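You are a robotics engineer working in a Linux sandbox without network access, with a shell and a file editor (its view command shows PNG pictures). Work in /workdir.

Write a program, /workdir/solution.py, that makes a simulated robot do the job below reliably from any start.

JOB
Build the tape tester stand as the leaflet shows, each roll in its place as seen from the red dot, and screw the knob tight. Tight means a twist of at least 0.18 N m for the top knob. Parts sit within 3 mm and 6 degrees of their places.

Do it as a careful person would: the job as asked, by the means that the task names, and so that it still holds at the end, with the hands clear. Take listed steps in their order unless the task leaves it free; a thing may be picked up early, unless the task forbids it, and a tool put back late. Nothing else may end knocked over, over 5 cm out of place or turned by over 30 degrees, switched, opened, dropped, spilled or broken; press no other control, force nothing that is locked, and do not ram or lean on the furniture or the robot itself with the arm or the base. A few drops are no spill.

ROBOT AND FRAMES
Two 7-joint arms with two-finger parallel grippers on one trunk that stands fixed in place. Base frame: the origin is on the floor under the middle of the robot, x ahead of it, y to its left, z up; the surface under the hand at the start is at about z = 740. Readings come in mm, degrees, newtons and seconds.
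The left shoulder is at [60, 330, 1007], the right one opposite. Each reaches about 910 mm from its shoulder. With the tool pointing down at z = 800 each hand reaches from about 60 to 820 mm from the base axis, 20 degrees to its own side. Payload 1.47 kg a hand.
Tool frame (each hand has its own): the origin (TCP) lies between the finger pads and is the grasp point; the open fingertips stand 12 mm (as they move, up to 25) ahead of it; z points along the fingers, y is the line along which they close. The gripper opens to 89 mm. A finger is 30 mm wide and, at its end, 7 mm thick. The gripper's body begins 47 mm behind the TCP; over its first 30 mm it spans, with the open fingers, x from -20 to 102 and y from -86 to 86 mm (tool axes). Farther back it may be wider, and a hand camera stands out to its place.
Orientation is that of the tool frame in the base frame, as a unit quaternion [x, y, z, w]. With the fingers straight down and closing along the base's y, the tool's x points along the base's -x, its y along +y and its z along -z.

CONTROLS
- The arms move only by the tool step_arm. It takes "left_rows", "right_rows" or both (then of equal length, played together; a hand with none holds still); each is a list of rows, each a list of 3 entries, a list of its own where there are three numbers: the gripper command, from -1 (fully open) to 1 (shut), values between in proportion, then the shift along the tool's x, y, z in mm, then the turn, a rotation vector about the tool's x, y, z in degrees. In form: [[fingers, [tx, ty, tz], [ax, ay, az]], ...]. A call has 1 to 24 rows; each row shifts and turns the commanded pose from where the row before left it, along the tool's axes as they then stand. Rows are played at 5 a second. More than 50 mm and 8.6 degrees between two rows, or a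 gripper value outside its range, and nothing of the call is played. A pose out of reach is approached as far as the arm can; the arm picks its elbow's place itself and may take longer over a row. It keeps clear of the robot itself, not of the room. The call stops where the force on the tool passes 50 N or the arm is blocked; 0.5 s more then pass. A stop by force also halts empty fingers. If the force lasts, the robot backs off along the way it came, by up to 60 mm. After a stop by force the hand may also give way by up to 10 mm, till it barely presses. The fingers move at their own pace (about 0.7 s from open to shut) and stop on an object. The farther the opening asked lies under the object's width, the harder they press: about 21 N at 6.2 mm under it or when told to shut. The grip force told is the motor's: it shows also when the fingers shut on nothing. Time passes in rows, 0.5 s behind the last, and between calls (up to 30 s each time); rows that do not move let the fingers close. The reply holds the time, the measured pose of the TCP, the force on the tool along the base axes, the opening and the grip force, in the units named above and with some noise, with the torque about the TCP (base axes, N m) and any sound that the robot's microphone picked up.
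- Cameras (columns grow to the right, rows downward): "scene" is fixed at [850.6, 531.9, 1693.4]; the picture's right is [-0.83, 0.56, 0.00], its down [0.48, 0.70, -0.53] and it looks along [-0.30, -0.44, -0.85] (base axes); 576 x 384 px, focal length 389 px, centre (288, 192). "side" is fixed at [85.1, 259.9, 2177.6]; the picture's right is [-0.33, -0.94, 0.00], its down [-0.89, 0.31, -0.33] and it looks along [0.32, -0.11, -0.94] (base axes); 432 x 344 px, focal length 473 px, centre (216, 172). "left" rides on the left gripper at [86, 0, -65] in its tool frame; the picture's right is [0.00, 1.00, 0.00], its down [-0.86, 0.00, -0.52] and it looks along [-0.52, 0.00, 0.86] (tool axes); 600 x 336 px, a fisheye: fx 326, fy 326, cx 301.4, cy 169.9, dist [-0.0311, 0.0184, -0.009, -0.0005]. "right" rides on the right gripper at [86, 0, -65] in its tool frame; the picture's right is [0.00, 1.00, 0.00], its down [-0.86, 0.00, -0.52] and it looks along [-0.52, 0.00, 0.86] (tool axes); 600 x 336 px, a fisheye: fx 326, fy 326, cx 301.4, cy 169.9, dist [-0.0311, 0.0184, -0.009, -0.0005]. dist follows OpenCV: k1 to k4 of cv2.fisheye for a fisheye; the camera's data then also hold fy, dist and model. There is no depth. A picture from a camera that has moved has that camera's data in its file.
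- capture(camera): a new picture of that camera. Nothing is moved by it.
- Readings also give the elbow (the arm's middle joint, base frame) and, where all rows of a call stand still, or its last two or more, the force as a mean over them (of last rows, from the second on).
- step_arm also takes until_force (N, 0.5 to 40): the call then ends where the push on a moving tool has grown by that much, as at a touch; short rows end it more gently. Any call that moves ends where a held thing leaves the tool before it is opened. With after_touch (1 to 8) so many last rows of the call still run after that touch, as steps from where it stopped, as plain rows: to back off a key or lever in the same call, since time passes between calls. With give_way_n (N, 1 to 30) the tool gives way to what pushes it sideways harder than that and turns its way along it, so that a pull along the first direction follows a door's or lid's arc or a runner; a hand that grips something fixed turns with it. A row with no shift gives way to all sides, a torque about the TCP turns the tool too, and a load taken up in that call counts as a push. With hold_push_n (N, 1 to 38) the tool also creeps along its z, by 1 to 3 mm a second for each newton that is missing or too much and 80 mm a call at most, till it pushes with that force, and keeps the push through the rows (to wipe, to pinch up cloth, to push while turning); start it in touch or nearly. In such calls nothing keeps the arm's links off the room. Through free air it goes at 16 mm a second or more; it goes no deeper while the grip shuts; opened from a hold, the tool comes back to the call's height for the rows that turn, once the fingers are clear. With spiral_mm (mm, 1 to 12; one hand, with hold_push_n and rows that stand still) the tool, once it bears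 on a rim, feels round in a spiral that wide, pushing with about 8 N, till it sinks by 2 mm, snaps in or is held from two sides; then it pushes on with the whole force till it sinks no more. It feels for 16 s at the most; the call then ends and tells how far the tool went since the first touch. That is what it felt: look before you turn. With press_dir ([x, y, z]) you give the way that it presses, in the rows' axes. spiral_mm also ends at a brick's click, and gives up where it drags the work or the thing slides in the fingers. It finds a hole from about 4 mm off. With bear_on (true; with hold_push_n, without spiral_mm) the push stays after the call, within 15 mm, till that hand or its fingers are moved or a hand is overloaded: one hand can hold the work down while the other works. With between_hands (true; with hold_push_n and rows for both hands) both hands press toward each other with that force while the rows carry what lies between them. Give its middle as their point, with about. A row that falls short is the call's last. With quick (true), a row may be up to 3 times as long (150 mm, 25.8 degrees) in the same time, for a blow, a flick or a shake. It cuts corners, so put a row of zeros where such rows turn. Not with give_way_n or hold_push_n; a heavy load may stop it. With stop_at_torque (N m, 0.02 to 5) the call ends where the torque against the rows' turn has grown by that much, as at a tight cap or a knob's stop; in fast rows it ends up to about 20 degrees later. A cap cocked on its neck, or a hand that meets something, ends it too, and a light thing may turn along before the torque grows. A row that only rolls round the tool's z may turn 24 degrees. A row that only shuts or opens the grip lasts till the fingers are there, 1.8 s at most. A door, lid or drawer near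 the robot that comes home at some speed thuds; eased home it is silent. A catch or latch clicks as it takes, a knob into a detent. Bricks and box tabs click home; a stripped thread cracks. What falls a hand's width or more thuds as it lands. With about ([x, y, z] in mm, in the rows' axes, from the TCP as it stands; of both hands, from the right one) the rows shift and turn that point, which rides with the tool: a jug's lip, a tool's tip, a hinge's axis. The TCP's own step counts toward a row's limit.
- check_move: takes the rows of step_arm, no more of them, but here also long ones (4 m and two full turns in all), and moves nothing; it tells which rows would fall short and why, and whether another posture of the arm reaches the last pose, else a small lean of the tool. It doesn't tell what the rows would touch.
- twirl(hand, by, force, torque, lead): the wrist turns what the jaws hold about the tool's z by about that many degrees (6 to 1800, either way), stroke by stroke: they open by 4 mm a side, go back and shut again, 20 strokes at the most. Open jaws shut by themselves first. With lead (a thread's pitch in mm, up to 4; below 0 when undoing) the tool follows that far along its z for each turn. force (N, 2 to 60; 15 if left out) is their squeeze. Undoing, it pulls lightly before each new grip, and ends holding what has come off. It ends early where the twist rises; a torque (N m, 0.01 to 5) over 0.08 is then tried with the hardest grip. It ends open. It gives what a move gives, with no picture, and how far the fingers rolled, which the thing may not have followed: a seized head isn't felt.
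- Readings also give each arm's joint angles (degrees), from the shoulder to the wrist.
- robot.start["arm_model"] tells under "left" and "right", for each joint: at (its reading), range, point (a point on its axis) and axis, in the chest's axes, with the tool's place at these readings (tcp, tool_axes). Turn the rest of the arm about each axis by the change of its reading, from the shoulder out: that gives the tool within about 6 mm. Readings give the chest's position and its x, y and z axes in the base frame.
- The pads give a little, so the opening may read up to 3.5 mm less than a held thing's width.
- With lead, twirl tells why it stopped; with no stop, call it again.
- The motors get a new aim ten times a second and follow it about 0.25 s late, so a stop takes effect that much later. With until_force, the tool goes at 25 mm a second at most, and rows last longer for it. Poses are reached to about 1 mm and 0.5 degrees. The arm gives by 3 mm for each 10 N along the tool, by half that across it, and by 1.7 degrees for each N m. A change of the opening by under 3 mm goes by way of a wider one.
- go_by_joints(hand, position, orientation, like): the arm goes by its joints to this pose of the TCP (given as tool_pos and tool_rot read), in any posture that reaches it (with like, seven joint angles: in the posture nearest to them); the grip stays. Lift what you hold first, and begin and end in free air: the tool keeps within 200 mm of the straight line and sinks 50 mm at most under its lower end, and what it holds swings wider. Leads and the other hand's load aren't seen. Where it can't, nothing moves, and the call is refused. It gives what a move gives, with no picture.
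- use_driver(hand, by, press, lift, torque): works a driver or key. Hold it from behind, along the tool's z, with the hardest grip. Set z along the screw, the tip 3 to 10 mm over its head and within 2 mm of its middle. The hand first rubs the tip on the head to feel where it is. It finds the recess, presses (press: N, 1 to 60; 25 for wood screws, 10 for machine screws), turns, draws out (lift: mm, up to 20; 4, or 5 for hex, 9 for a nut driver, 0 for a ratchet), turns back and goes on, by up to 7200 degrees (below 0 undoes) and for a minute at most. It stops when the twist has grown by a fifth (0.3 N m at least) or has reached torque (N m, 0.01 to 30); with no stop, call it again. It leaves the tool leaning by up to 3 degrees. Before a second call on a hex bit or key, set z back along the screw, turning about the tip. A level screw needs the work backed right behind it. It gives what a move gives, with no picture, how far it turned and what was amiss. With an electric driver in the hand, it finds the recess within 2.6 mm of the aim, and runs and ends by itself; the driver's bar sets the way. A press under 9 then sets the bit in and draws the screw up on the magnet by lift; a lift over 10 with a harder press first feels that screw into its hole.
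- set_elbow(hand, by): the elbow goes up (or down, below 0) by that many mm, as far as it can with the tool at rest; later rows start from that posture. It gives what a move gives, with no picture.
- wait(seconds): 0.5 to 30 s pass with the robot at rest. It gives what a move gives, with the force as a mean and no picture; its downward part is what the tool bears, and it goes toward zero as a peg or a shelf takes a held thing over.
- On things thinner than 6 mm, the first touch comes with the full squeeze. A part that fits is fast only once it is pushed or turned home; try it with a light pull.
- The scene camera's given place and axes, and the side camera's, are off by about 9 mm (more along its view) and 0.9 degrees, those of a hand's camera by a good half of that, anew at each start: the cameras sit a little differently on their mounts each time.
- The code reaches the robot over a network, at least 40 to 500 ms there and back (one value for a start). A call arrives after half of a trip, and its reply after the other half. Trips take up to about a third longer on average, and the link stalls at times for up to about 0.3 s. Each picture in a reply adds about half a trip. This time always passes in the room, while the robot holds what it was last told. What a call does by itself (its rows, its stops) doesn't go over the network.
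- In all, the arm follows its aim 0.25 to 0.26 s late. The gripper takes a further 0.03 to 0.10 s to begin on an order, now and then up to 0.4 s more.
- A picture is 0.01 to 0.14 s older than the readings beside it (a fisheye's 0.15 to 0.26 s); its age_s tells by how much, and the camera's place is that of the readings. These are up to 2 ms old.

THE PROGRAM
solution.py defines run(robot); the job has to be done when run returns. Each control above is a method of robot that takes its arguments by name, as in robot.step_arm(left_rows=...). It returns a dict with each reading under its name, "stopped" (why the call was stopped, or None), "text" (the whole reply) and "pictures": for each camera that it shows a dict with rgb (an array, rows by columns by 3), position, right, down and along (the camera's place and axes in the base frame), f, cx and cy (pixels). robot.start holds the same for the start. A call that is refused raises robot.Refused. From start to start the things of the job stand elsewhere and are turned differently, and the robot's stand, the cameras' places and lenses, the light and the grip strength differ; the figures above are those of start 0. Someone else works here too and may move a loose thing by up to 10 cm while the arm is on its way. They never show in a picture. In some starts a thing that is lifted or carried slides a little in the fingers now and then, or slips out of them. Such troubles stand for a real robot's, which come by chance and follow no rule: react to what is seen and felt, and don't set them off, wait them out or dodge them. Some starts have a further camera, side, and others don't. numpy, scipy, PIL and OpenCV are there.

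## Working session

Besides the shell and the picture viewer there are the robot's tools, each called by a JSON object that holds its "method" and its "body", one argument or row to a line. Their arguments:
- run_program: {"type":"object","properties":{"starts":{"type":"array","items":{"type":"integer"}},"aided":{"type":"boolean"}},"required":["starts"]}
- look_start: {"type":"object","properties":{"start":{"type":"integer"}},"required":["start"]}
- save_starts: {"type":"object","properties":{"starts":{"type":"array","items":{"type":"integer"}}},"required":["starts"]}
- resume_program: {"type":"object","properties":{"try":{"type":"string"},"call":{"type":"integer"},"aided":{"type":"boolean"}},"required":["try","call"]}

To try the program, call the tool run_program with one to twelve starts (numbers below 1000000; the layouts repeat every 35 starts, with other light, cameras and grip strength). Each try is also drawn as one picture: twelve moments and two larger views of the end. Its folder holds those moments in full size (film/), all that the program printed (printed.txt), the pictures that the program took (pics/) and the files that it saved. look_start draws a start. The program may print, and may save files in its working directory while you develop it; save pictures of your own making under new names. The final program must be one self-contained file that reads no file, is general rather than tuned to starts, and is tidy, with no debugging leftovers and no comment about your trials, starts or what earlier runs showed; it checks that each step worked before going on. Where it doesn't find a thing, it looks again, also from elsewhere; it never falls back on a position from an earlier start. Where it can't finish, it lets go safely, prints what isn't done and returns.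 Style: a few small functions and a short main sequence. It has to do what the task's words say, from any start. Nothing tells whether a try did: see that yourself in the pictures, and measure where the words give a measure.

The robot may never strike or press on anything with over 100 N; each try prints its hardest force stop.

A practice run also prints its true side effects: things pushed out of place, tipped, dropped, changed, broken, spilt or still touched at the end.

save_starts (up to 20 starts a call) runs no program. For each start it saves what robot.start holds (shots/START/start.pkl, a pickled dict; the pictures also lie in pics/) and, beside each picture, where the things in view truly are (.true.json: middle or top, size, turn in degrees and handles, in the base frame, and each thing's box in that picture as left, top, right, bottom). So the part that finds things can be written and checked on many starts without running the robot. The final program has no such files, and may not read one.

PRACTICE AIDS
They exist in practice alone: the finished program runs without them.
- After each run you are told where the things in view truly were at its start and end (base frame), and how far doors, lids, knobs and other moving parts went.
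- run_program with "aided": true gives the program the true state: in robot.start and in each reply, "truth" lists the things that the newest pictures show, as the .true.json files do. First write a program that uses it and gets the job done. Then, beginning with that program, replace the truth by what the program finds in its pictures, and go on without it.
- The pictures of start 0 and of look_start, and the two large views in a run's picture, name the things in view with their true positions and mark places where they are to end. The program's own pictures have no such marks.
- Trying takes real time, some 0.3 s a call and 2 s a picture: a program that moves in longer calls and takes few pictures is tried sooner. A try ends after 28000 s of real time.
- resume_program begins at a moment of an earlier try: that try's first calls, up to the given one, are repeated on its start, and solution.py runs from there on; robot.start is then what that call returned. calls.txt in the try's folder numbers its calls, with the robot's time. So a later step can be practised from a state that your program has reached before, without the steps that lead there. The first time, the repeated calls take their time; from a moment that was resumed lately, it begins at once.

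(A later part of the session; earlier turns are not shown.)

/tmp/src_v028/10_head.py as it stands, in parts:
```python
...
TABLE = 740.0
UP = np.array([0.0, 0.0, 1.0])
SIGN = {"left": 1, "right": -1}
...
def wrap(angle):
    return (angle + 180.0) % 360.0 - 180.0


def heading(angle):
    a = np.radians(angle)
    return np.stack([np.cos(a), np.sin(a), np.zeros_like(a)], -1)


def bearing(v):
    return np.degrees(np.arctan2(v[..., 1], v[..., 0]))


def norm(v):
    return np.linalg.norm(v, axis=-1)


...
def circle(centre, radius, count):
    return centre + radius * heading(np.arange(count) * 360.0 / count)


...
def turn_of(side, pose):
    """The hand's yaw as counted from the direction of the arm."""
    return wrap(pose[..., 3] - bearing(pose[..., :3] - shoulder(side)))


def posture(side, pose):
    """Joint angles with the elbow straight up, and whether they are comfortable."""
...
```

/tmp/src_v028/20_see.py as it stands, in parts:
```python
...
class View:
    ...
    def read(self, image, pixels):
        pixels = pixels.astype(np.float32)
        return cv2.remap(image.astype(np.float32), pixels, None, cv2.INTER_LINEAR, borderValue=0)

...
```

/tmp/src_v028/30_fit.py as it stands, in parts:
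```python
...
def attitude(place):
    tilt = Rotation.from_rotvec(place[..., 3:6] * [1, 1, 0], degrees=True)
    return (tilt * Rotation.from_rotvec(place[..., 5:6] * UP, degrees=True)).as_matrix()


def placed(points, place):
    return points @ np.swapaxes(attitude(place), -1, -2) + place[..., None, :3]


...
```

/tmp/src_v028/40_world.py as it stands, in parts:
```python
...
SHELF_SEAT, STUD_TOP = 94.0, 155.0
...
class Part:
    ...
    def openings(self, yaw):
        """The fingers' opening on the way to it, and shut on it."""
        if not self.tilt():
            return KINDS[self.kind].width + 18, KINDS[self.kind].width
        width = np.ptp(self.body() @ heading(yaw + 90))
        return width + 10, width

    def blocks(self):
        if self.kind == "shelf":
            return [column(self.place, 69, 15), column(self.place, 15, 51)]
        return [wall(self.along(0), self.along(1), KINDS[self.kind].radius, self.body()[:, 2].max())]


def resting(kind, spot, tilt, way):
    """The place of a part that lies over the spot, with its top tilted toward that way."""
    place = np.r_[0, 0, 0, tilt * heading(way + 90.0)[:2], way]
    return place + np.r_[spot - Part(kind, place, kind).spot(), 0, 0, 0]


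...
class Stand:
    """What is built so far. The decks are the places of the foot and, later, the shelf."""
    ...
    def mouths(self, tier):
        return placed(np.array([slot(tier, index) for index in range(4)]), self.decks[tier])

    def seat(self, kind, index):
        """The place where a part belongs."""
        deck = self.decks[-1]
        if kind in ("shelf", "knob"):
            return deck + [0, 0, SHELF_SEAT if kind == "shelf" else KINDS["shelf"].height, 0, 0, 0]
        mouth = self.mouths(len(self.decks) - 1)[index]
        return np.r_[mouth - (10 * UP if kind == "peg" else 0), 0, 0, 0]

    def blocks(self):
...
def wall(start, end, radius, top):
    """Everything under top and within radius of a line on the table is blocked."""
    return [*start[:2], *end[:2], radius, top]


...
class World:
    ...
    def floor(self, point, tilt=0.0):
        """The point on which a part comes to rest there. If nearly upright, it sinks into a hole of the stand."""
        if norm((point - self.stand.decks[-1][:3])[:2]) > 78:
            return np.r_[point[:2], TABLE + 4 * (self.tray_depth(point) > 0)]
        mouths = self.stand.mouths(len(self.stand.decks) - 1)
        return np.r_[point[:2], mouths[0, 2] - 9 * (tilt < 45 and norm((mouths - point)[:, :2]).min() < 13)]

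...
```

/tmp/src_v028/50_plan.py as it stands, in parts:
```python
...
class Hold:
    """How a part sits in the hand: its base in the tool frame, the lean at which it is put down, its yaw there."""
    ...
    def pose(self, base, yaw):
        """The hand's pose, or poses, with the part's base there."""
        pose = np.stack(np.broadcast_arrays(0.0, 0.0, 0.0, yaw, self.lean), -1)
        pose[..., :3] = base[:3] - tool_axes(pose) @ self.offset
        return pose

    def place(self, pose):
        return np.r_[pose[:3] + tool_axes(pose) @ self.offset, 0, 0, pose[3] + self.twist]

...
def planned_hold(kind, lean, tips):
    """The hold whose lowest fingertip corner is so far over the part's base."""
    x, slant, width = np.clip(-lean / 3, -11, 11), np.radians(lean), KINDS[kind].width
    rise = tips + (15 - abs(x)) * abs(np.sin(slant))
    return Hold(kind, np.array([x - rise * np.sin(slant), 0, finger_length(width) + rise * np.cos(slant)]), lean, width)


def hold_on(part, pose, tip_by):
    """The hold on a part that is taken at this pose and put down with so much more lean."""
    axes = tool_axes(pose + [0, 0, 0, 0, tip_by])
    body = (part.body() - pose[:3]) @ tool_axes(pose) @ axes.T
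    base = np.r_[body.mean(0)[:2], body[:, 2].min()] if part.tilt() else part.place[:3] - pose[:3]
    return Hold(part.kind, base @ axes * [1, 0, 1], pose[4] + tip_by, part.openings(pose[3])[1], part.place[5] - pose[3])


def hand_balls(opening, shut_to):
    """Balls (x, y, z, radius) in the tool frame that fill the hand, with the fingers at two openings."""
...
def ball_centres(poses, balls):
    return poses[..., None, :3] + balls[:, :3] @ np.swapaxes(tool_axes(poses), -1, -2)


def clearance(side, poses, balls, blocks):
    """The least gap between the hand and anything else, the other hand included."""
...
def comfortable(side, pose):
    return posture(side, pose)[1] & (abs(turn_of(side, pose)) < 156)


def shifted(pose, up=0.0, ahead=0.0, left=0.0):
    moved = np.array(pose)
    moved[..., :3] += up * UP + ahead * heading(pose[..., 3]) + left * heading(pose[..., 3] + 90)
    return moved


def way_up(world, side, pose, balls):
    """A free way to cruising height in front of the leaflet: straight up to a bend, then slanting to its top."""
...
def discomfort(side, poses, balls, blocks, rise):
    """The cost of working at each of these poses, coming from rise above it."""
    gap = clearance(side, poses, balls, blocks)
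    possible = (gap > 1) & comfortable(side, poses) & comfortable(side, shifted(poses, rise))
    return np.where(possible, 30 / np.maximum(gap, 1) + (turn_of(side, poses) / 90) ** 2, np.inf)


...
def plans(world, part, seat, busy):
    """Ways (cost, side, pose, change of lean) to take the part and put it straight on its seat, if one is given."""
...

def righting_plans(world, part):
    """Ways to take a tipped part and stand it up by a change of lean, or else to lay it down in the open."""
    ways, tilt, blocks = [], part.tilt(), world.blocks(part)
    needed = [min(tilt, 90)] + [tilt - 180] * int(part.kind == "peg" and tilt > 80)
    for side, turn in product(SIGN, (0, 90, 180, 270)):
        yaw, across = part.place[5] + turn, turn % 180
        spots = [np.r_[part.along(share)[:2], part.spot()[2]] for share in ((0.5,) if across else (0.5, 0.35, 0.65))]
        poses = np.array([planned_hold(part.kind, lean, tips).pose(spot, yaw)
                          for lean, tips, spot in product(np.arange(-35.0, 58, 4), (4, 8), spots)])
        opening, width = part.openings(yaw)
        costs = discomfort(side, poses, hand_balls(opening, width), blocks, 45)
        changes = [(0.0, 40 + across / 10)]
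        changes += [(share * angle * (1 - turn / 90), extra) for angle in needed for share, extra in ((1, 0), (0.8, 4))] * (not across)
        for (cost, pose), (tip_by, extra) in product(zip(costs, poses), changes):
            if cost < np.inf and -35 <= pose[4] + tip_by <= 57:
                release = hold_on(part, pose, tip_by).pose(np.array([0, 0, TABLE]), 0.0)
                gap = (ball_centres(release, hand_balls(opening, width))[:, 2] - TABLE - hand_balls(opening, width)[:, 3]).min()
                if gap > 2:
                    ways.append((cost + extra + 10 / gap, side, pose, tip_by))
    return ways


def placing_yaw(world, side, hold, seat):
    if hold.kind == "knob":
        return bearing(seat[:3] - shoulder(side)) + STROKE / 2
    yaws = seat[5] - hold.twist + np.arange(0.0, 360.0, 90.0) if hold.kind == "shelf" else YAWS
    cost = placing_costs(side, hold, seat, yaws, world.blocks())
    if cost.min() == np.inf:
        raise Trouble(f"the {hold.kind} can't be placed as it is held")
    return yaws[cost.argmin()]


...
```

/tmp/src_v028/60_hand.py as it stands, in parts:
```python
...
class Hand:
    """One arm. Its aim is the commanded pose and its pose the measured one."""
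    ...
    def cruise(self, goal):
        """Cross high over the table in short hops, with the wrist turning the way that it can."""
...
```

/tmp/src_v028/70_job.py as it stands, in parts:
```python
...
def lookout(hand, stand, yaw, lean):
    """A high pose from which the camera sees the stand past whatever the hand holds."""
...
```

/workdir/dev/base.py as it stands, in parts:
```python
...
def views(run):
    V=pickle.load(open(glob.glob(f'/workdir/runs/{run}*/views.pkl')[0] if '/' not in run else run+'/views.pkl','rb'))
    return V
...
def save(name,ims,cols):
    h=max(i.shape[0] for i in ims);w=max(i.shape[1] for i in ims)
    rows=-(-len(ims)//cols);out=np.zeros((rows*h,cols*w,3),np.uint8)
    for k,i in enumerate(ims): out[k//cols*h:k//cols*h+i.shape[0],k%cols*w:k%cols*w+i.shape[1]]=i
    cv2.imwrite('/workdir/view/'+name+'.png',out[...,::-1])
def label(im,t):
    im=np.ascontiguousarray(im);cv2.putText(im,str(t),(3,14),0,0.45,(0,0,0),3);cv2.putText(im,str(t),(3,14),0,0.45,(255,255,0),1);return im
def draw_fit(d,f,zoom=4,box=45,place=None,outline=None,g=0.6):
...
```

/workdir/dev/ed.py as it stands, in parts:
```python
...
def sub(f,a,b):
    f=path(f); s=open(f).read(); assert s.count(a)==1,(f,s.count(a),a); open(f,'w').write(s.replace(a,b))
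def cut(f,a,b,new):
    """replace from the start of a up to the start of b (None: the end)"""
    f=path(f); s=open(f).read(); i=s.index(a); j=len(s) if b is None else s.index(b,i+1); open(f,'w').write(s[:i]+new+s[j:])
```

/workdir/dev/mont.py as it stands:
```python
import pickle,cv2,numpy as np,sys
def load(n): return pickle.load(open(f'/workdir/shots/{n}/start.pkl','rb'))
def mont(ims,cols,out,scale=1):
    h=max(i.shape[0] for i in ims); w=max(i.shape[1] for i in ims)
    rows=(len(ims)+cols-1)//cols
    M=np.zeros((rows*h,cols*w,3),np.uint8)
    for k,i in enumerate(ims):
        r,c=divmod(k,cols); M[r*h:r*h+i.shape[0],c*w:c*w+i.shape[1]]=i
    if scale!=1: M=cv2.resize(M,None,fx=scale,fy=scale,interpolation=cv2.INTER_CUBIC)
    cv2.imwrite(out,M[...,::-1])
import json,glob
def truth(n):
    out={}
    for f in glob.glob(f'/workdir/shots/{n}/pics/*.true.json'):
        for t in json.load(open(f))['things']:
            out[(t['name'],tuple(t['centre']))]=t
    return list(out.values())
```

```bash
cd /workdir; cat > dev/t_cover.py <<'E'
exec(open('/workdir/dev/base.py').read())
from multiprocessing import Pool
ST=[pickle.loads(min(pickle.load(open(f,'rb')).items())[1]) for f in sorted(glob.glob('/workdir/runs/02[018]*/states.pkl'))]
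def mkworld(S): return World(**S["world"], stand=Stand(**S["stand"]), loose=[Part(**p) for p in S["loose"]])
def case(seed):
    import copy
    r=np.random.default_rng(seed); w=mkworld(copy.deepcopy(ST[r.integers(len(ST))])); tier=int(r.integers(2)); n=int(r.integers(4))
    kind='peg'
    if tier:
        w.stand.pegs[0].extend(range(4)); w.stand.rolls[0].extend(range(4)); w.stand.decks.append(w.stand.seat('shelf',0))
        w.loose=[p for p in w.loose if p.kind!='shelf']
    w.stand.pegs[tier].extend(range(n))
    deck=w.stand.decks[-1]
    while True:
        spot=w.floor(deck[:3]+(68,60)[tier]*np.sqrt(r.uniform())*heading(r.uniform(0,360)))
        p=Part(kind,resting(kind,spot,90,r.uniform(0,360)),kind)
        pts=placed(np.vstack([circle(h*UP,12.5,24) for h in np.linspace(0,38,14)]),p.place)
        loc=(pts-deck[:3])@attitude(deck)
        ok=(abs(loc[:,:2]).max(1).min()>9) if tier==0 else norm(loc[:,:2]).min()>14.6
        ok&=all(norm((pts-w.stand.mouths(tier)[i])[:,:2]).min()>13 for i in range(n))
        if ok: break
    w.loose.append(p)
    ways=plans(w,p,None,'left')
    best=min(ways,key=lambda t:t[0]) if ways else None
    return seed,tier,n,round(norm((spot-deck[:3])[:2])),round(abs(wrap(2*(p.place[5]-bearing(spot-deck[:3])))/2)),round(bearing(spot-deck[:3])),best and round(best[0]),best and round(best[3])
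if __name__=='__main__':
    t=time.time()
    with Pool(8) as P: R=P.map(case,range(int(sys.argv[1])))
    bad=[r[:6] for r in R if r[6] is None]
    print('no plan',len(bad),'of',len(R),'only lay down',sum(r[7]==0 for r in R),'t',time.time()-t); print(bad[:40])
E
nproc; OMP_NUM_THREADS=1 python dev/t_cover.py 300
```

```text
2
no plan 90 of 300 only lay down 42 t 88.05197072029114
[(0, 1, 2, 51, 68, 63), (1, 1, 3, 44, 15, 119), (5, 1, 0, 43, 83, 103), (6, 1, 2, 49, 26, 44), (8, 0, 0, 38, 29, -76), (9, 1, 3, 47, 22, -80), (12, 0, 3, 44, 5, 163), (15, 1, 2, 35, 10, 16), (17, 1, 0, 45, 55, 133), (20, 0, 1, 57, 69, 162), (21, 1, 1, 51, 15, 32), (23, 1, 1, 55, 6, 73), (25, 0, 3, 30, 73, -3), (26, 0, 2, 50, 13, -132), (30, 0, 3, 63, 78, 118), (37, 1, 2, 40, 30, -7), (41, 1, 3, 56, 33, 122), (42, 1, 2, 56, 37, -109), (46, 1, 0, 31, 68, -136), (47, 1, 2, 41, 49, 37), (54, 0, 1, 46, 14, -120), (58, 0, 2, 34, 49, 75), (59, 1, 2, 50, 37, 39), (63, 1, 3, 35, 66, 116), (68, 0, 2, 57, 38, 47), (70, 0, 1, 39, 81, -13), (73, 0, 3, 35, 85, -5), (75, 0, 0, 55, 90, -114), (78, 0, 0, 49, 13, -59), (82, 1, 2, 59, 46, 52), (86, 1, 0, 47, 2, 134), (90, 0, 0, 49, 80, 151), (92, 1, 3, 36, 74, 120), (94, 0, 3, 35, 64, -157), (95, 1, 0, 41, 42, 58), (96, 1, 3, 40, 9, 4), (106, 1, 1, 33, 58, 19), (107, 1, 3, 40, 37, 126), (108, 1, 3, 45, 76, 148), (115, 1, 0, 44, 65, -64)]
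```

```bash
cd /workdir; cat > /tmp/b.py <<'E'
src=open('/workdir/dev/t_cover.py').read().replace("if __name__=='__main__':","if 0:").replace("    ways=plans(w,p,None,'left')","    return w,p")
exec(src)
for seed in map(int,sys.argv[1:]):
    w,part=case(seed); blocks=w.blocks(part); print('seed',seed,w.stand.decks[-1],part.spot(),part.place[5])
    for side,turn in product(SIGN,(0,90,180,270)):
        yaw=part.place[5]+turn; leans=np.arange(-35.,58,8)
        poses=np.array([planned_hold('peg',l,8).pose(part.spot(),yaw) for l in leans])
        gap=clearance(side,poses,hand_balls(*part.openings(yaw)),blocks)
        print(side[0],turn,round(turn_of(side,poses[4])),gap.round().astype(int),(comfortable(side,poses)*1),(comfortable(side,shifted(poses,45))*1))
E
python /tmp/b.py 5 75 86
```

```text
seed 5 [468.49 186.66 834.     0.     0.   144.34] [458.88 228.65 840.  ] 19.41505285739631
l 0 34 [-5 -5 -5 -5 -6 -6 -5 -5 -5 -5 -5 -5] [1 1 1 1 1 1 1 1 1 1 0 0] [1 1 1 1 1 1 1 1 1 1 1 0]
l 90 124 [0 0 0 0 0 0 0 0 0 0 0 0] [1 1 1 1 1 1 1 1 1 1 1 1] [1 1 1 1 1 1 1 1 1 1 1 1]
l 180 -146 [-5 -5 -5 -5 -7 -5 -5 -5 -5 -5 -5 -4] [1 1 1 1 1 1 1 1 1 1 1 1] [1 1 1 1 1 1 1 1 1 1 1 1]
l 270 -56 [0 0 0 0 0 0 0 0 0 0 0 0] [1 1 1 1 1 1 1 1 1 1 1 1] [1 1 1 1 1 1 1 1 1 1 1 1]
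r 0 -35 [-5 -5 -5 -5 -6 -6 -5 -5 -5 -5 -5 -5] [0 0 0 0 1 1 1 1 1 1 1 0] [0 0 0 0 0 1 1 1 1 1 1 0]
r 90 55 [0 0 0 0 0 0 0 0 0 0 0 0] [0 0 0 0 1 1 1 1 1 1 1 1] [0 0 0 0 1 1 1 1 1 1 1 1]
r 180 145 [-5 -5 -5 -5 -7 -5 -5 -5 -5 -5 -5 -4] [1 1 1 1 1 1 0 0 0 0 0 0] [1 1 1 1 1 0 0 0 0 0 0 0]
r 270 -125 [0 0 0 0 0 0 0 0 0 0 0 0] [1 1 1 1 1 1 0 0 0 0 0 0] [1 1 1 1 1 0 0 0 0 0 0 0]
seed 75 [422.02  19.58 740.     0.     0.    29.89] [399.79 -31.19 755.  ] 335.9391848334733
l 0 23 [  0  -3  -7 -11 -13 -13 -10  -6  -3   0   0   0] [1 1 1 1 1 1 0 0 0 0 0 0] [1 1 1 1 1 1 1 0 0 0 0 0]
l 90 113 [-23 -23 -23 -11  -8  -8 -13 -18  -1   0 -24 -48] [1 1 1 1 1 1 1 1 1 1 1 1] [1 1 1 1 1 1 1 1 1 1 1 1]
l 180 -157 [  0  -4  -8 -12 -13 -13 -10  -6  -3   0   0   0] [0 0 0 0 0 0 0 0 0 0 0 0] [0 0 0 0 0 0 0 0 0 0 0 0]
l 270 -67 [  0   0   0   0 -11 -19 -18 -23 -23 -23 -21 -14] [1 1 1 1 1 1 1 1 1 1 1 1] [1 1 1 1 1 1 1 1 1 1 1 1]
r 0 -65 [  0  -3  -7 -11 -13 -13 -10  -6  -3   0   0   0] [1 1 1 1 1 1 1 1 1 1 1 1] [1 1 1 1 1 1 1 1 1 1 1 1]
r 90 25 [-23 -23 -23 -11  -8  -8 -13 -18  -1   0   0   0] [1 1 1 1 1 1 0 0 0 0 0 0] [1 1 1 1 1 1 1 0 0 0 0 0]
r 180 115 [  0  -4  -8 -12 -13 -13 -10  -6  -3   0   0   0] [1 1 1 1 1 1 1 1 1 1 1 1] [1 1 1 1 1 1 1 1 1 1 1 1]
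r 270 -155 [  0   0   0   0 -11 -19 -18 -23 -23 -23 -21 -14] [0 0 0 0 1 1 1 1 1 0 0 0] [0 0 0 1 1 1 1 1 1 1 1 0]
seed 86 [529.83  -4.29 834.     0.     0.   174.95] [497.06  29.51 840.  ] 132.60564943187774
l 0 167 [ 0 -1 -1 -1 -1 -1 -1 -1  0  0  0  0] [0 0 0 0 0 0 0 0 0 0 0 0] [0 0 0 0 0 0 0 0 0 0 0 0]
l 90 -103 [-7 -6 -7 -6 -6 -6 -6 -6 -6 -6 -7 -7] [1 1 1 1 1 1 1 1 1 1 1 1] [1 1 1 1 1 1 1 1 1 1 1 1]
l 180 -13 [ 0 -1 -1 -1 -1 -1 -1 -1  0  0  0  0] [1 1 1 1 1 1 1 0 0 0 0 0] [1 1 1 1 1 1 1 1 0 0 0 0]
l 270 77 [-6 -6 -6 -6 -6 -6 -7 -6 -6 -7 -7 -6] [1 1 1 1 1 1 1 1 1 1 1 1] [1 1 1 1 1 1 1 1 1 1 1 1]
r 0 93 [ 0 -1 -1 -1 -1 -1 -1 -1  0  0  0  0] [1 1 1 1 1 1 1 1 1 1 1 1] [1 1 1 1 1 1 1 1 1 1 1 1]
r 90 -177 [-7 -6 -7 -6 -6 -6 -6 -6 -6 -6 -7 -7] [0 0 0 0 0 0 0 0 0 0 0 0] [0 0 0 0 0 0 0 0 0 0 0 0]
r 180 -87 [ 0 -1 -1 -1 -1 -1 -1 -1  0  0  0  0] [1 1 1 1 1 1 1 1 1 1 1 1] [1 1 1 1 1 1 1 1 1 1 1 1]
r 270 3 [-6 -6 -6 -6 -6 -6 -7 -6 -6 -7 -7 -6] [0 1 1 1 1 1 1 0 0 0 0 0] [0 1 1 1 1 1 1 1 0 0 0 0]
```

```bash
cd /workdir; sed -i 's/heading(r.uniform(0,360)))$/heading(r.uniform(0,360)),90)/; s/Pool(8)/Pool(2)/' dev/t_cover.py; grep -n "spot=" dev/t_cover.py; OMP_NUM_THREADS=1 python dev/t_cover.py 300
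```

```text
15:        spot=w.floor(deck[:3]+(68,60)[tier]*np.sqrt(r.uniform())*heading(r.uniform(0,360)),90)
no plan 33 of 300 only lay down 49 t 74.68723607063293
[(9, 1, 3, 47, 22, -80), (12, 0, 3, 44, 5, 163), (15, 1, 2, 35, 10, 16), (25, 0, 3, 30, 73, -3), (41, 1, 3, 56, 33, 122), (42, 1, 2, 56, 37, -109), (58, 0, 2, 34, 49, 75), (63, 1, 3, 35, 66, 116), (73, 0, 3, 35, 85, -5), (82, 1, 2, 59, 46, 52), (92, 1, 3, 36, 74, 120), (94, 0, 3, 35, 64, -157), (96, 1, 3, 40, 9, 4), (106, 1, 1, 33, 58, 19), (128, 1, 2, 43, 15, 149), (135, 1, 3, 57, 85, -5), (149, 0, 3, 30, 1, 176), (151, 0, 3, 45, 22, 170), (160, 1, 1, 36, 3, -129), (183, 1, 3, 46, 33, -102), (185, 0, 3, 29, 79, 9), (193, 1, 3, 44, 0, 174), (228, 1, 2, 38, 18, -153), (229, 1, 1, 38, 69, -79), (232, 1, 3, 53, 76, 118), (244, 0, 2, 40, 33, -124), (252, 1, 3, 45, 15, -85), (253, 0, 1, 36, 8, -103), (264, 0, 2, 25, 67, -147), (275, 1, 3, 44, 15, 31), (278, 1, 1, 32, 65, -148), (281, 0, 3, 53, 5, 164), (283, 1, 3, 38, 9, -37)]
```

```bash
cd /workdir; cat > /tmp/b.py <<'E'
src=open('/workdir/dev/t_cover.py').read().replace("if __name__=='__main__':","if 0:").replace("    ways=plans(w,p,None,'left')","    return w,p")
exec(src)
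bad=[9,12,15,25,41,42,58,63,73,82,92,94,96,106,128,135,149,151,160,183,185,193,228,229,232,244,252,253,264,275,278,281,283]
def best(w,part,shifts,ashifts,extra,lefts=(0,),dyaws=(0,),square=False):
    blocks=w.blocks(part); out=-99
    near=norm(blocks[:,:2]-part.spot()[:2])<250; blocks=blocks[near|(blocks[:,4]>50)]
    if square:
        foot=w.stand.decks[0]; blocks=np.delete(blocks,[1,2],0); add=[]
        for half,h in ((9,SHELF_SEAT),(6,141)):
            c=foot[:3]+(half-3)*1.414*heading(foot[5]+45+90*np.arange(4))
            add+=[wall(c[k-1],c[k],3.5,TABLE+h) for k in range(4)]
        blocks=np.vstack([blocks,add])
    for side,turn,dy in product(SIGN,(0,90,180,270),dyaws):
        yaw=part.place[5]+turn+dy
        poses=np.array([shifted(planned_hold('peg',l,t).pose(part.spot(),yaw),0,a,s) for l,t,a,s in product(np.arange(-35.,58,6),(4,9),ashifts if turn%180 else shifts,lefts)])
        poses=poses[comfortable(side,poses)&comfortable(side,shifted(poses,45))]
        if len(poses):
            wd=part.openings(yaw)[1]
            out=max(out,clearance(side,poses,hand_balls(wd+extra,wd),blocks).max())
    return out
for name,a in dict(base=((0,-6,6),(0,),10),shift=((0,-6,6,-12,12),(0,-6,6),10),op7=((0,-6,6,-12,12),(0,-6,6),7),op6=((0,-6,6,-12,12),(0,-6,6),6),
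    sq=((0,-6,6,-12,12),(0,-6,6),7,(0,),(0,),True),left=((0,-6,6,-12,12),(0,-6,6),7,(0,-2,2)),yaw=((0,-6,6,-12,12),(0,-6,6),7,(0,),(0,-15,15))).items():
    g=np.array([best(*case(s),*a) for s in bad]); print(name,(g<=1).sum(),(g<=0).sum(),[s for s,x in zip(bad,g) if x<=1][:20])
E
OMP_NUM_THREADS=1 python /tmp/b.py
```

```text
base 32 28 [9, 12, 15, 25, 41, 42, 58, 63, 73, 82, 92, 94, 96, 106, 128, 135, 149, 151, 160, 183]
shift 20 17 [9, 12, 25, 42, 63, 73, 82, 92, 96, 128, 149, 160, 183, 193, 228, 229, 244, 252, 253, 275]
op7 17 14 [9, 12, 25, 42, 63, 96, 128, 149, 160, 183, 193, 228, 229, 244, 252, 253, 275]
op6 15 13 [9, 12, 25, 63, 96, 149, 160, 183, 193, 228, 229, 244, 252, 253, 275]
sq 16 12 [9, 12, 25, 42, 63, 96, 128, 160, 183, 193, 228, 229, 244, 252, 253, 275]
left 11 9 [12, 25, 149, 160, 183, 193, 228, 229, 244, 252, 253]
yaw 8 7 [12, 25, 42, 149, 160, 183, 228, 253]
```

```bash
cd /workdir; python - <<'E'
exec(open('dev/ed.py').read())
cut('src/50_plan.py','def righting_plans','def placing_yaw','''def grasps_of_tipped(part, turn):
    """Poses for taking a tipped part with the hand turned so far from its axis, and how poor each is."""
    poses, flaws = [], []
    for lean, tips, off, aside in product(np.arange(-35.0, 58, 4), (4, 8), (0, -1, 1, -2, 2), (0, -2, 2)):
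        along, ahead = (0, 3 * off) if turn % 180 else (0.15 * off, 0)
        spot = np.r_[part.along(0.5 + along)[:2], part.spot()[2]]
        poses.append(shifted(planned_hold(part.kind, lean, tips).pose(spot, part.place[5] + turn), 0, ahead, aside))
        flaws.append(off ** 2 + 3 * abs(aside))
    return np.array(poses), np.array(flaws)


def righting_plans(world, part):
    """Ways to take a tipped part and stand it up by a change of lean, or else to lay it down in the open."""
    ways, tilt, blocks = [], part.tilt(), world.blocks(part)
    needed = [min(tilt, 90)] + [tilt - 180] * int(part.kind == "peg" and tilt > 80)
    for turn in (0, 90, 180, 270):
        poses, flaws = grasps_of_tipped(part, turn)
        balls, across = hand_balls(*part.openings(part.place[5] + turn)), turn % 180
        changes = [(0.0, 40 + across / 10)]
        changes += [(share * angle * (1 - turn / 90), extra) for angle in needed for share, extra in ((1, 0), (0.8, 4))] * (not across)
        for side, (tip_by, extra) in product(SIGN, changes):
            costs = discomfort(side, poses, balls, blocks, 45) + flaws + extra
            costs[abs(poses[:, 4] + tip_by - 11) > 46] = np.inf
            for k in np.argsort(costs)[:min(60, (costs < np.inf).sum())]:
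                release = hold_on(part, poses[k], tip_by).pose(TABLE * UP, 0.0)
                gap = (ball_centres(release, balls)[:, 2] - TABLE - balls[:, 3]).min()
                if gap > 2:
                    ways.append((costs[k] + 10 / gap, side, poses[k], tip_by))
    return ways


''')
sub('src/40_world.py','return width + 10, width','return width + 7, width')
E
cat dev/ed.py; sed -n '/^def grasps_of_tipped/,/^def placing_yaw/p' src/50_plan.py | head -5; cat > /tmp/c.py <<'E'
exec(open('/workdir/dev/base.py').read())
for run,call in (('028_start12',251),('028_start22',290)):
    st=pickle.load(open(f'/workdir/runs/{run}/states.pkl','rb')); S=pickle.loads(st[call])
    w=World(**S["world"], stand=Stand(**S["stand"]), loose=[Part(**p) for p in S["loose"]])
    class H: pass
    h=Hand.__new__(Hand); vars(h).update(S['hands']['right']); h.hold=Hold(**h.hold)
    yaw=placing_yaw(w,'right',h.hold,w.stand.seat('roll',2)); lo=lookout(h,w.stand,yaw,h.hold.lean)
    top=h.way_up(w,lo)[1]
    print(run,h.aim,posture('right',h.aim),turn_of('right',h.aim),'\n goal',lo,top,posture('right',top),turn_of('right',top))
    def j(p): print('  jump',p,posture('right',p))
    h.jump=j; h.cruise(top)
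E
python /tmp/c.py; sed -n 305,328p runs/028_start22/log.txt | cut -c1-150
```

```text
def path(f): return '/workdir/src/'+f.replace('src/','')
def sub(f,a,b):
    f=path(f); s=open(f).read(); assert s.count(a)==1,(f,s.count(a),a); open(f,'w').write(s.replace(a,b))
def cut(f,a,b,new):
    """replace from the start of a up to the start of b (None: the end)"""
    f=path(f); s=open(f).read(); i=s.index(a); j=len(s) if b is None else s.index(b,i+1); open(f,'w').write(s[:i]+new+s[j:])
def grasps_of_tipped(part, turn):
    """Poses for taking a tipped part with the hand turned so far from its axis, and how poor each is."""
    poses, flaws = [], []
    for lean, tips, off, aside in product(np.arange(-35.0, 58, 4), (4, 8), (0, -1, 1, -2, 2), (0, -2, 2)):
        along, ahead = (0, 3 * off) if turn % 180 else (0.15 * off, 0)
028_start12 [ 569.49 -200.52  985.    -14.75   47.  ] (array([ 17.9 ,  -7.38,  -0.  , 135.53, -68.61,  25.1 ,  90.22]), np.True_) -29.01124126439214 
 goal [558.88  79.58 985.   130.    57.  ] [558.88  79.58 985.   130.    57.  ] (array([  21.01,   49.72,    0.  ,   55.01,   53.07,   97.21, -112.81]), np.True_) 90.61410241336102
  jump [564.18 -60.47 985.    58.93  52.  ] (array([  23.4 ,    1.09,    0.  ,  126.96,   79.05,   27.81, -101.39]), np.True_)
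  jump [558.88  79.58 985.   130.    57.  ] (array([  21.01,   49.72,    0.  ,   55.01,   53.07,   97.21, -112.81]), np.True_)
028_start22 [ 795.43 -404.86  985.     10.     57.  ] (array([ -9.43,  29.53,   0.  , 102.64,  16.28,  -2.52, -28.63]), np.True_) 15.8117941136382 
 goal [492.23 110.05 985.   310.    57.  ] [492.23 110.05 985.   310.    57.  ] (array([ 64.37,  46.69,   0.  ,  59.5 , -50.96, 100.39, 117.21]), np.True_) -95.51363506234298
  jump [ 643.83 -147.4   985.    -22.48   47.  ] (array([ 24.81,  10.23,   0.  , 114.18, -62.3 ,  37.38,  93.02]), np.True_)
  jump [492.23 110.05 985.   310.    57.  ] (array([ 64.37,  46.69,   0.  ,  59.5 , -50.96, 100.39, 117.21]), np.True_)
   fit v51 check_hold [621.6 -30.8 799.2   0.1   0.   61. ] d [0.01 0.13 0.4  0.12 0.02 0.  ] q 0.91
   fit v51 line_up [582.3   3.2 740.    0.    0.  186.4] d [0.1  0.37 0.   0.   0.   0.16] q 0.67
#270 483.1 r step {'until_force': 4} at [622.3 -34.8 830.7  99.9  25.1] e [-0.3 -2.1 -0.3] w 42.7/27.7 F [0.2, 0.8, 0.2]  
#271 487.9 r step {'until_force': 6} at [622.6 -32.6 798.  100.   25.1] e [0.  0.1 4. ] w 42.7/27.7 F [0.5, -0.1, 0.4] TOUCH 
#272 488.9 r step  at [622.6 -32.6 797.9 100.   25.1] e [ 0.   0.  -0.1] w 53.0/0.0 F [-0.4, 0.3, 0.4]  
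#273 490.7 r step  at [622.1 -33.4 832.9 100.   25.1] e [-0.5 -0.8 -0.1] w 53.0/0.2 F [0.2, -0.5, -0.3]  
#274 491.8 r wait  at [622.  -33.2 832.7 100.   25.1] e [-0.6 -0.6 -0.3] w 53.0/0.1 F [0.5, -0.2, -0.5]  
   fit v52 seat_part [621.9 -29.2 763.7   0.    0.    0. ] d [ 0.03 -0.28 -0.27  0.    0.    0.  ] q 0.88
STEP blue 2 round 0 call 275
#276 495.0 r step  at [622.4 -32.8 984.4 100.   25.1] e [-0.2 -0.2 -0.6] w 53.0/0.1 F [-0.6, 0.0, 0.2]  
#277 496.5 r step  at [622.5 -32.8 984.4 100.   25.1] e [-0.1 -0.2 -0.6] w 60.6/0.2 F [-0.1, 0.6, -0.7]  
#278 498.6 r go_b  at [ 708.9 -217.   984.9   53.7   41.2] e [ 0. -0. -0.] w 60.6/0.0 F [0.2, -0.4, -1.1]  
#279 500.5 r go_b  at [ 794.1 -403.4  985.8    9.8   57.1] e [ 0. -0.  0.] w 60.6/0.1 F [-0.4, 0.2, 0.6]  
#280 508.0 r step {'until_force': 4} at [ 794.4 -404.1  815.9    9.8   57.1] e [-0.3 -0.   0.4] w 60.6/0.1 F [-0.4, 0.2, 0.0]  
#281 509.1 r wait  at [ 794.3 -403.9  815.9    9.8   57.1] e [-0.4  0.2  0.4] w 60.6/0.0 F [-0.4, -0.5, -0.3]  
   fit v53 sight [ 809.1 -402.5  740.     0.     0.   -14.4] d [ 0.72 -0.79  0.    0.    0.    0.  ] q 1.00
#283 510.3 r step {'until_force': 4} at [ 794.7 -405.   811.     9.8   57.1] e [-0.7 -0.1  0.5] w 60.6/0.0 F [0.6, 0.0, -0.2]  
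#284 513.3 r step {'until_force': 4} at [ 794.5 -405.4  770.4    9.8   57.1] e [-0.9 -0.5 -0.1] w 60.6/0.1 F [-0.1, 0.2, -0.6]  
#285 514.4 r wait  at [ 794.4 -405.3  770.3    9.8   57.1] e [-1.  -0.4 -0.2] w 60.6/0.0 F [-0.6, 0.3, 0.6]  
   fit v54 sight [ 809.2 -402.5  740.     0.     0.   -14.4] d [ 0.09 -0.01  0.    0.    0.    0.  ] q 0.90
#287 516.4 r step  at [ 794.4 -405.3  770.2    9.8   57.1] e [-1.  -0.4 -0.3] w 43.1/27.6 F [-0.1, 0.3, 0.1]  
#288 518.0 r step  at [ 793.6 -403.6  814.9    9.8   57. ] e [-1.8  1.3 -0.6] w 43.1/27.8 F [-0.5, 0.4, -1.1]  
#289 521.5 r step  at [ 794.9 -406.6  983.3    9.8   57.1] e [-0.5 -1.7 -1.7] w 43.1/28.2 F [0.4, -0.3, 0.0]  
TROUBLE go_by_joints was refused: it found no way there; nothing moved
```

```bash
cd /workdir; cat > dev/fk.py <<'E'
import re
S0=pickle.load(open('/workdir/shots/0/start.pkl','rb')); AM=S0['arm_model']
def fk(side,q):
    m=AM[side]; R=np.eye(3); t=np.zeros(3); J=m['joints'] if 'joints' in m else m
    for j,a in zip(J,q):
        r=Rotation.from_rotvec(np.array(j['axis'])*(a-j['at']),degrees=True).as_matrix(); p=np.array(j['point'])
        t=t+R@(p-r@p); R=R@r
    return R@np.array(m['tcp'])+t+[0,0,1007]
def swing(side,a,b):
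    qa,qb=posture(side,a)[0],posture(side,b)[0]
    P=np.array([fk(side,q) for q in np.linspace(qa,qb,15)]); line=P[-1]-P[0]; off=P-P[0]
    off-=np.clip(off@line/(line@line+1e-9),0,1)[:,None]*line
    return norm(off).max(), min(P[0,2],P[-1,2])-P[:,2].min(), norm(P[0]-a[:3])
E
cat > /tmp/c.py <<'E'
exec(open('/workdir/dev/base.py').read()); exec(open('/workdir/dev/fk.py').read())
print(AM['left'].keys() if isinstance(AM['left'],dict) else type(AM['left']))
A=np.array
print(swing('right',A([569.49,-200.52,985.,-14.75,47.]),A([564.18,-60.47,985.,58.93,52.])))
print(swing('right',A([795.43,-404.86,985.,10,57.]),A([643.83,-147.4,985.,-22.48,47.])))
R=[]
for f in sorted(glob.glob('/workdir/runs/028*/log.txt')):
    last={}
    for l in open(f):
        m=re.match(r'#(\d+) [\d.]+ ([lr]) (\w+).*? at \[(.*?)\]',l)
        if m:
            p=A(m[4].split(),float); s={'l':'left','r':'right'}[m[2]]
            if m[3]=='go_b' and s in last and int(m[1])>12 and (p[4]>35 or last[s][4]>35): R.append((*swing(s,last[s],p),f[-16:-8],m[1],last[s],p))
            last[s]=p
print(len(R))
for k in (0,1):
    for r in sorted(R,key=lambda r:-r[k])[:5]: print(np.round(r[:3]),*r[3:])
E
python /tmp/c.py
```

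```text
dict_keys(['at', 'range', 'point', 'axis', 'slides', 'tcp', 'tool_axes'])Traceback (most recent call last):
  File "/tmp/c.py", line 4, in <module>
    print(swing('right',A([569.49,-200.52,985.,-14.75,47.]),A([564.18,-60.47,985.,58.93,52.])))
          ~~~~~^^^^^^^^^^^^^^^^^^^^^^^^^^^^^^^^^^^^^^^^^^^^^^^^^^^^^^^^^^^^^^^^^^^^^^^^^^^^^^^
  File "<string>", line 11, in swing
  File "<string>", line 6, in fk
TypeError: string indices must be integers, not 'str'
```

```bash
cd /workdir; python - <<'E'
s=open('dev/fk.py').read()
s=s.replace("J=m['joints'] if 'joints' in m else m","J=[dict(axis=a,at=b,point=c) for a,b,c in zip(m['axis'],m['at'],m['point'])]")
open('dev/fk.py','w').write(s)
E
python /tmp/c.py
```

```text
dict_keys(['at', 'range', 'point', 'axis', 'slides', 'tcp', 'tool_axes'])
(np.float64(27.364512627580307), np.float64(23.333567331952736), np.float64(0.40067396074638806))
(np.float64(45.81102697857192), np.float64(9.865460665131991), np.float64(74.82304660817857))
93
[77.  0.  0.] _start14 384 [455.7 -32.3 985.    0.1  35.2] [ 379.7 -330.7 1150.    -0.     0.2]
[49.  0.  0.] 8_start3 409 [768.5 362.4 983.3 -60.   42.7] [508.3 191.7 985.3 -60.1  43.1]
[43.  0.  0.] _start21 395 [665.  171.3 984.6  80.1  34.9] [470.3 -64.1 985.4  70.2  35.1]
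[42.  0.  0.] _start29 125 [ 462.7   29.3  983.8 -153.8   49. ] [ 407.5  315.  1042.4  -82.9   24.7]
[40. 36.  0.] _start12 253 [ 486.  -147.9  984.9   41.3   32. ] [402.4 -95.2 984.9 100.5  56.9]
[40. 36.  0.] _start12 253 [ 486.  -147.9  984.9   41.3   32. ] [402.4 -95.2 984.9 100.5  56.9]
[38. 29. 73.] 8_start3 491 [ 537.6 -122.   985.1  -21.6   43. ] [494.4  28.5 985.3  50.4  43.2]
[22. 22.  0.] _start22 516 [547.9  44.6 985.5 -90.1  56.9] [761.   10.1 984.8 -20.1  24.8]
[38. 14.  0.] _start12 326 [558.2  68.6 985.1 -46.7  33.2] [423.6 311.5 985.  -69.6  43.1]
[20. 13.  0.] _start12 341 [456.9 245.5 985.  -70.3  43.1] [576.7 235.4 985.2 -30.   27.5]
```

```bash
cd /workdir; sed -n 294,304p runs/028_start30/log.txt | cut -c1-230; grep -n "STOCK" runs/028_start30/log.txt | cut -c1-700; grep -n "find_stand\|line_up.*740\. \|spiral\|STEP" runs/028_start28/log.txt | awk '{print}' | cut -c1-130 | head -70
```

```text
#252 467.0 r go_b  at [613.9 -68.5 985.1 -60.2  16.1] e [ 0. -0.  0.] w 60.9/0.1 F [-0.1, 0.3, -0.3]  
#253 469.0 r go_b  at [ 657.8 -166.2  985.2  -10.5   20.7] e [ 0. -0.  0.] w 60.9/0.1 F [0.0, -0.3, -0.1]  
#254 471.6 r go_b  at [ 702.6 -264.   984.8   39.7   24.9] e [ 0. -0. -0.] w 60.9/0.0 F [0.6, 0.2, -0.3]  
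#255 478.8 r step {'until_force': 4} at [ 702.4 -265.6  822.6   39.7   24.9] e [-0.3 -1.4  0.8] w 60.9/0.1 F [0.9, 0.1, -0.2]  
#256 479.9 r wait  at [ 702.3 -265.6  822.8   39.7   24.9] e [-0.4 -1.4  1. ] w 60.9/0.0 F [-0.2, -0.7, -0.5]  
   fit v47 sight [ 704.  -263.5  744.     0.     0.    41.1] d [-0.54 -0.88  0.    0.    0.    0.  ] q 0.83
#258 481.2 r step {'until_force': 4} at [ 702.4 -265.9  817.3   39.7   24.9] e [ 0.3 -0.9  0.5] w 60.9/0.0 F [0.0, -0.1, 0.5]  
#259 483.7 r step {'until_force': 4} at [ 702.1 -266.7  781.5   39.7   25. ] e [-0.  -1.7  4.7] w 60.9/0.0 F [0.0, 0.6, 0.3] TOUCH 
TROUBLE the hand met something on its way
STEP red 3 round 1 call 259
#260 486.7 r step  at [ 700.9 -267.3  986.4   39.7   24.9] e [-1.2 -0.6  1.4] w 60.9/0.1 F [0.1, 0.1, -0.1]  
51:STOCK [795.5   6.  740. ] 0.0 [('shelf', 699, 125, 740), ('orange', 808, -289, 740), ('yellow', 746, -64, 740), ('blue', 738, -417, 740), ('purple', 632, -416, 740), ('teal', 380, -256, 740), ('red', 705, -263, 744), ('green', 452, -185, 740), ('pink', 601, -320, 744), ('peg', 789, 383, 740), ('peg', 578, 174, 740), ('peg', 414, 339, 740), ('peg', 576, 448, 740), ('peg', 451, 171, 740), ('peg', 874, 324, 740), ('peg', 607, 270, 744), ('peg', 528, 120, 740), ('knob', 668, -22, 740)]
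322:STOCK [795.5   6.  740. ] 0.0 [('shelf', 699, 125, 740), ('orange', 808, -289, 740), ('teal', 380, -256, 740), ('purple', 632, -416, 740), ('red', 695, -212, 744), ('pink', 601, -320, 744), ('peg', 576, 448, 740), ('peg', 415, 338, 740), ('peg', 451, 171, 740), ('peg', 528, 120, 740), ('knob', 668, -22, 740)]
51:STEP peg 0 round 0 call 47
70:   fit v14 find_stand [501.8 -19.8 740.    0.    0.  264. ] d [ 0.01 -0.32  0.    0.    0.   -0.04] q 0.99
76:   fit v15 line_up [501.8 -20.1 740.    0.    0.  263.9] d [ 0.04 -0.33  0.    0.    0.   -0.08] q 0.69
83:STEP peg 1 round 0 call 74
103:   fit v19 find_stand [502.1 -18.9 740.    0.    0.  264. ] d [ 0.34  0.92  0.    0.    0.   -0.02] q 1.00
109:   fit v20 line_up [502.2 -18.7 740.    0.    0.  264. ] d [ 0.12  0.13  0.    0.    0.   -0.04] q 0.67
116:STEP peg 2 round 0 call 102
134:   fit v24 find_stand [501.6 -19.4 740.    0.    0.  263.9] d [-0.52 -0.47  0.    0.    0.   -0.13] q 1.00
140:   fit v25 line_up [501.3 -19.2 740.    0.    0.  263.8] d [-0.3   0.13  0.    0.    0.   -0.01] q 0.63
147:STEP peg 3 round 0 call 128
167:   fit v29 find_stand [501.6 -19.5 740.    0.    0.  263.8] d [ 0.01 -0.14  0.    0.    0.   -0.06] q 1.00
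173:   fit v30 line_up [501.6 -19.4 740.    0.    0.  263.7] d [-0.01  0.14  0.    0.    0.   -0.06] q 0.67
180:STEP yellow 0 round 0 call 156
202:   fit v34 find_stand [502.2 -19.9 740.    0.    0.  263.9] d [ 0.61 -0.37  0.    0.    0.    0.09] q 0.96
209:   fit v35 line_up [502.1 -20.  740.    0.    0.  263.7] d [-0.14 -0.14  0.    0.    0.   -0.14] q 0.65
216:STEP green 1 round 0 call 186
237:   fit v39 find_stand [502.1 -19.3 740.    0.    0.  263.8] d [-0.1   0.55  0.    0.    0.   -0.07] q 0.98
244:   fit v40 line_up [502.4 -19.1 740.    0.    0.  264.1] d [0.29 0.21 0.   0.   0.   0.27] q 0.62
251:STEP blue 2 round 0 call 215
273:   fit v44 find_stand [501.5 -19.8 740.    0.    0.  263.8] d [-0.56 -0.45  0.    0.    0.    0.02] q 0.93
280:   fit v45 line_up [501.8 -19.9 740.    0.    0.  263.8] d [ 0.2  -0.1   0.    0.    0.    0.01] q 0.63
287:STEP red 3 round 0 call 245
307:   fit v49 find_stand [502.  -20.1 740.    0.    0.  263.9] d [ 0.47 -0.32  0.    0.    0.    0.03] q 0.89
314:   fit v50 line_up [502.2 -19.7 740.    0.    0.  263.6] d [ 0.19  0.43  0.    0.    0.   -0.22] q 0.57
321:STEP shelf 0 round 0 call 273
339:   fit v54 find_stand [502.3 -19.8 740.    0.    0.  263.9] d [0.29 0.28 0.   0.   0.   0.02] q 0.62
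352:STEP peg 0 round 0 call 300
370:   fit v59 find_stand [502.  -18.9 833.6   0.    0.  263.9] d [-0.2   0.55  0.    0.    0.   -0.18] q 0.96
383:STEP peg 1 round 0 call 326
402:   fit v64 find_stand [502.2 -19.4 833.6   0.    0.  265.2] d [ 0.21 -0.53  0.    0.    0.    1.33] q 0.93
412:#351 682.3 r step {'hold_push_n': 8, 'spiral_mm': 2.5} at [536.1   9.1 881.3  40.   12.1] e [-0.7 -0.1 -8.2] w 25.8/28.2 F [0.
418:STEP peg 2 round 0 call 356
439:   fit v69 find_stand [501.9 -18.7 833.6   0.    0.  265.2] d [-0.27  0.71  0.    0.    0.   -0.04] q 0.94
452:STEP peg 3 round 0 call 385
473:   fit v74 find_stand [501.9 -19.8 833.6   0.    0.  264.1] d [ 0.02 -1.06  0.    0.    0.   -1.06] q 0.94
486:STEP orange 0 round 0 call 414
509:   fit v79 find_stand [502.2 -19.1 833.6   0.    0.  264.3] d [0.32 0.63 0.   0.   0.   0.21] q 0.88
523:STEP teal 1 round 0 call 445
542:   fit v84 find_stand [502.5 -19.2 833.6   0.    0.  264.9] d [ 0.28 -0.11  0.    0.    0.    0.6 ] q 0.87
556:STEP purple 2 round 0 call 472
575:   fit v89 find_stand [502.  -19.1 833.6   0.    0.  264.6] d [-0.53  0.19  0.    0.    0.   -0.31] q 0.80
589:STEP pink 3 round 0 call 499
608:   fit v94 find_stand [502.3 -19.2 833.6   0.    0.  264.9] d [ 0.33 -0.13  0.    0.    0.    0.33] q 0.72
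622:STEP knob 0 round 0 call 526
643:   fit v99 find_stand [502.7 -19.  833.6   0.    0.  264.6] d [ 0.35  0.23  0.    0.    0.   -0.3 ] q 0.70
```

```bash
cd /workdir; for s in 28 31; do grep "stop_at_torque" runs/028_start$s/log.txt | tail -6 | sed 's/{.hold_push_n.: //; s/.stop_at_torque.: //' | cut -c1-260; done; sed -n 1,12p runs/028_start28/printed.txt; ls runs/028_start28
```

```text
#581 1110.0 r step 5.620000000000001, 0.15} at [ 505.3  -17.9  919.3 -115.1   -0.2] e [0.5 0.7 0.1] w 31.9/27.8 F [-2.1, -0.5, 5.1] T [-0.02, 0.03, -0.02]  
#588 1124.3 r step 5.5, 0.15} at [ 505.1  -18.7  918.3 -115.1   -0.2] e [ 0.1 -0.2 -0.1] w 32.3/28.4 F [-0.4, -2.1, 4.3] T [-0.06, 0.03, 0.01]  
#595 1138.0 r step 5.58, 0.15} at [ 504.9  -18.6  917.2 -115.1   -0.2] e [-0.2 -0.  -0.3] w 31.3/27.6 F [-3.8, -1.1, 5.6] T [-0.01, 0.21, 0.02]  
#602 1149.3 r step 5.66, 0.15} at [505.2 -18.4 916.4  93.1   0.2] e [ 0.3  0.2 -0.3] w 31.6/27.7 F [-0.3, 0.2, 0.6] T [-0.06, 0.0, -0.08] stopped in row 7 (right hand): the torque grew by the amount asked; the commanded pose is now the measured one 
#609 1160.1 r step 9.088, 0.24} at [505.8 -17.9 916.4 173.1  -0.1] e [ 0.6 -0.3  0.1] w 31.2/28.0 F [0.9, 0.1, 0.0] T [0.0, -0.03, -0.05] stopped in row 7 (right hand): the torque grew by the amount asked; the commanded pose is now the measured one 
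#616 1171.4 r step 8.992, 0.32} at [505.8 -17.8 914.  165.7  -0.3] e [ 1.1  0.  -2.3] w 31.8/28.2 F [0.3, 0.5, 0.0] T [-0.11, 0.01, -0.02] stopped in row 11 (right hand): the torque grew by the amount asked; the commanded pose is now the measured one 
#639 1266.9 r step 4.36, 0.15} at [ 477.9  -24.5  918.4 -113.8   -0.1] e [ 0.6  1.  -0.6] w 31.6/22.4 F [-0.6, -0.3, 3.5] T [0.01, 0.1, 0.03]  
#646 1281.3 r step 4.34, 0.15} at [ 477.4  -25.3  917.2 -113.5   -0.4] e [ 0.1 -0.1 -0.6] w 31.8/21.8 F [-1.6, 1.8, 3.9] T [0.0, 0.09, -0.02]  
#653 1296.0 r step 4.420000000000001, 0.15} at [ 477.3  -25.4  916.  -114.2   -0.1] e [-0.1  0.4 -1.1] w 32.0/21.7 F [-2.3, -2.5, 2.4] T [-0.07, 0.05, 0.02]  
#660 1307.2 r step 4.38, 0.15} at [477.7 -26.3 915.7 113.9  -0.2] e [ 0.3 -0.6 -0.5] w 31.6/21.8 F [1.6, -1.6, -0.7] T [-0.02, 0.07, -0.04] stopped in row 7 (right hand): the torque grew by the amount asked; the commanded pose is now the measured one 
#667 1317.2 r step 7.008, 0.24} at [ 478.7  -25.1  915.  -179.9   -0.3] e [ 1.5  0.5 -0.5] w 31.4/21.3 F [1.3, 0.4, 0.6] T [0.0, 0.01, -0.09] stopped in row 4 (right hand): the torque grew by the amount asked; the commanded pose is now the measured one 
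#674 1327.5 r step 6.976, 0.32} at [479.1 -25.4 914.  172.8  -0.3] e [ 1.  -0.1 -1.3] w 31.4/21.9 F [0.2, 0.5, 0.6] T [-0.04, 0.02, -0.08] stopped in row 9 (right hand): the torque grew by the amount asked; the commanded pose is now the measured one 
The stand is built and the knob is tight.
calls.txt
film
film.png
log.txt
pics
printed.txt
solution.py
states.pkl
views.pkl
```

```bash
cd /workdir; sed -n 146,156p runs/028_start20/log.txt | cut -c1-200;  grep -n STOCK runs/028_start20/log.txt | grep -o "('peg[^)]*)\|STOCK" | tr '\n' ' '; cat > /tmp/a.py <<'E'
exec(open('/workdir/dev/base.py').read())
V=views('028_start20')
ims=[]
for i,d in enumerate(V):
    for f in d['fits']:
        if f['who'] in('sight','identify') and f['share']<0.45 and d['pose'][2]<900: ims.append(label(draw_fit(d,f,2,0),(i,round(f['share'],2))))
print(len(ims)); save('a',[ims[0],ims[2]],1)
E
python /tmp/a.py
```

```text
#128 223.6 r step  at [588.9 -48.5 985.9  90.1  24.7] e [-1.1  1.1  0.9] w 35.8/0.1 F [0.1, -0.8, -0.1]  
#129 224.6 r step  at [589.4 -48.9 986.3  90.1  24.8] e [-0.6  0.7  1.3] w 43.4/0.1 F [0.4, 0.5, 0.3]  
#130 227.2 r go_b  at [498.9 179.6 985.2  50.1  11.9] e [-0.  0.  0.] w 43.4/0.0 F [-0.6, 0.7, 0.1]  
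#131 234.0 r step {'until_force': 4} at [498.8 180.9 828.2  50.2  11.8] e [-0.1  1.3 -0.4] w 43.4/0.2 F [-0.7, -0.4, -0.9]  
#132 235.1 r wait  at [498.8 181.  828.5  50.2  11.8] e [-0.1  1.4 -0.1] w 43.4/0.0 F [1.0, 0.1, 0.5]  
   fit v26 sight [500.  181.5 740.    0.    0.   28.1] d [0.35 0.86 0.   0.   0.   0.  ] q 0.56
   fit v26 identify [500.1 181.4 740.    0.    0.    0. ] d [ 1.03 -0.07  0.    0.    0.    0.  ] q 0.56
   fit v26 identify [487.7 166.1 752.3 -73.1  52.6  54.2] d [-1.44  0.01 -0.58  4.82  7.63 -5.76] q 0.38
TIPPED peg [499. 181. 739.] 90 54 0.38
TROUBLE the peg is not where it was
STEP peg 2 round 1 call 133
STOCK ('peg', 653, 462, 740) ('peg', 731, 333, 744) ('peg', 812, 205, 740) ('peg', 569, 442, 740) ('peg', 741, 262, 744) ('peg', 500, 181, 740) ('peg', 449, 368, 740) ('peg', 354, 124, 740) STOCK ('peg', 653, 462, 740) ('peg', 731, 333, 744) ('peg', 499, 181, 740) ('peg', 740, 263, 744) ('peg', 569, 442, 740) ('peg', 354, 124, 740) STOCK ('peg', 731, 332, 744) ('peg', 740, 262, 744) ('peg', 353, 124, 740) ('peg', 499, 180, 740) ('peg', 530, 496, 740) 4
```

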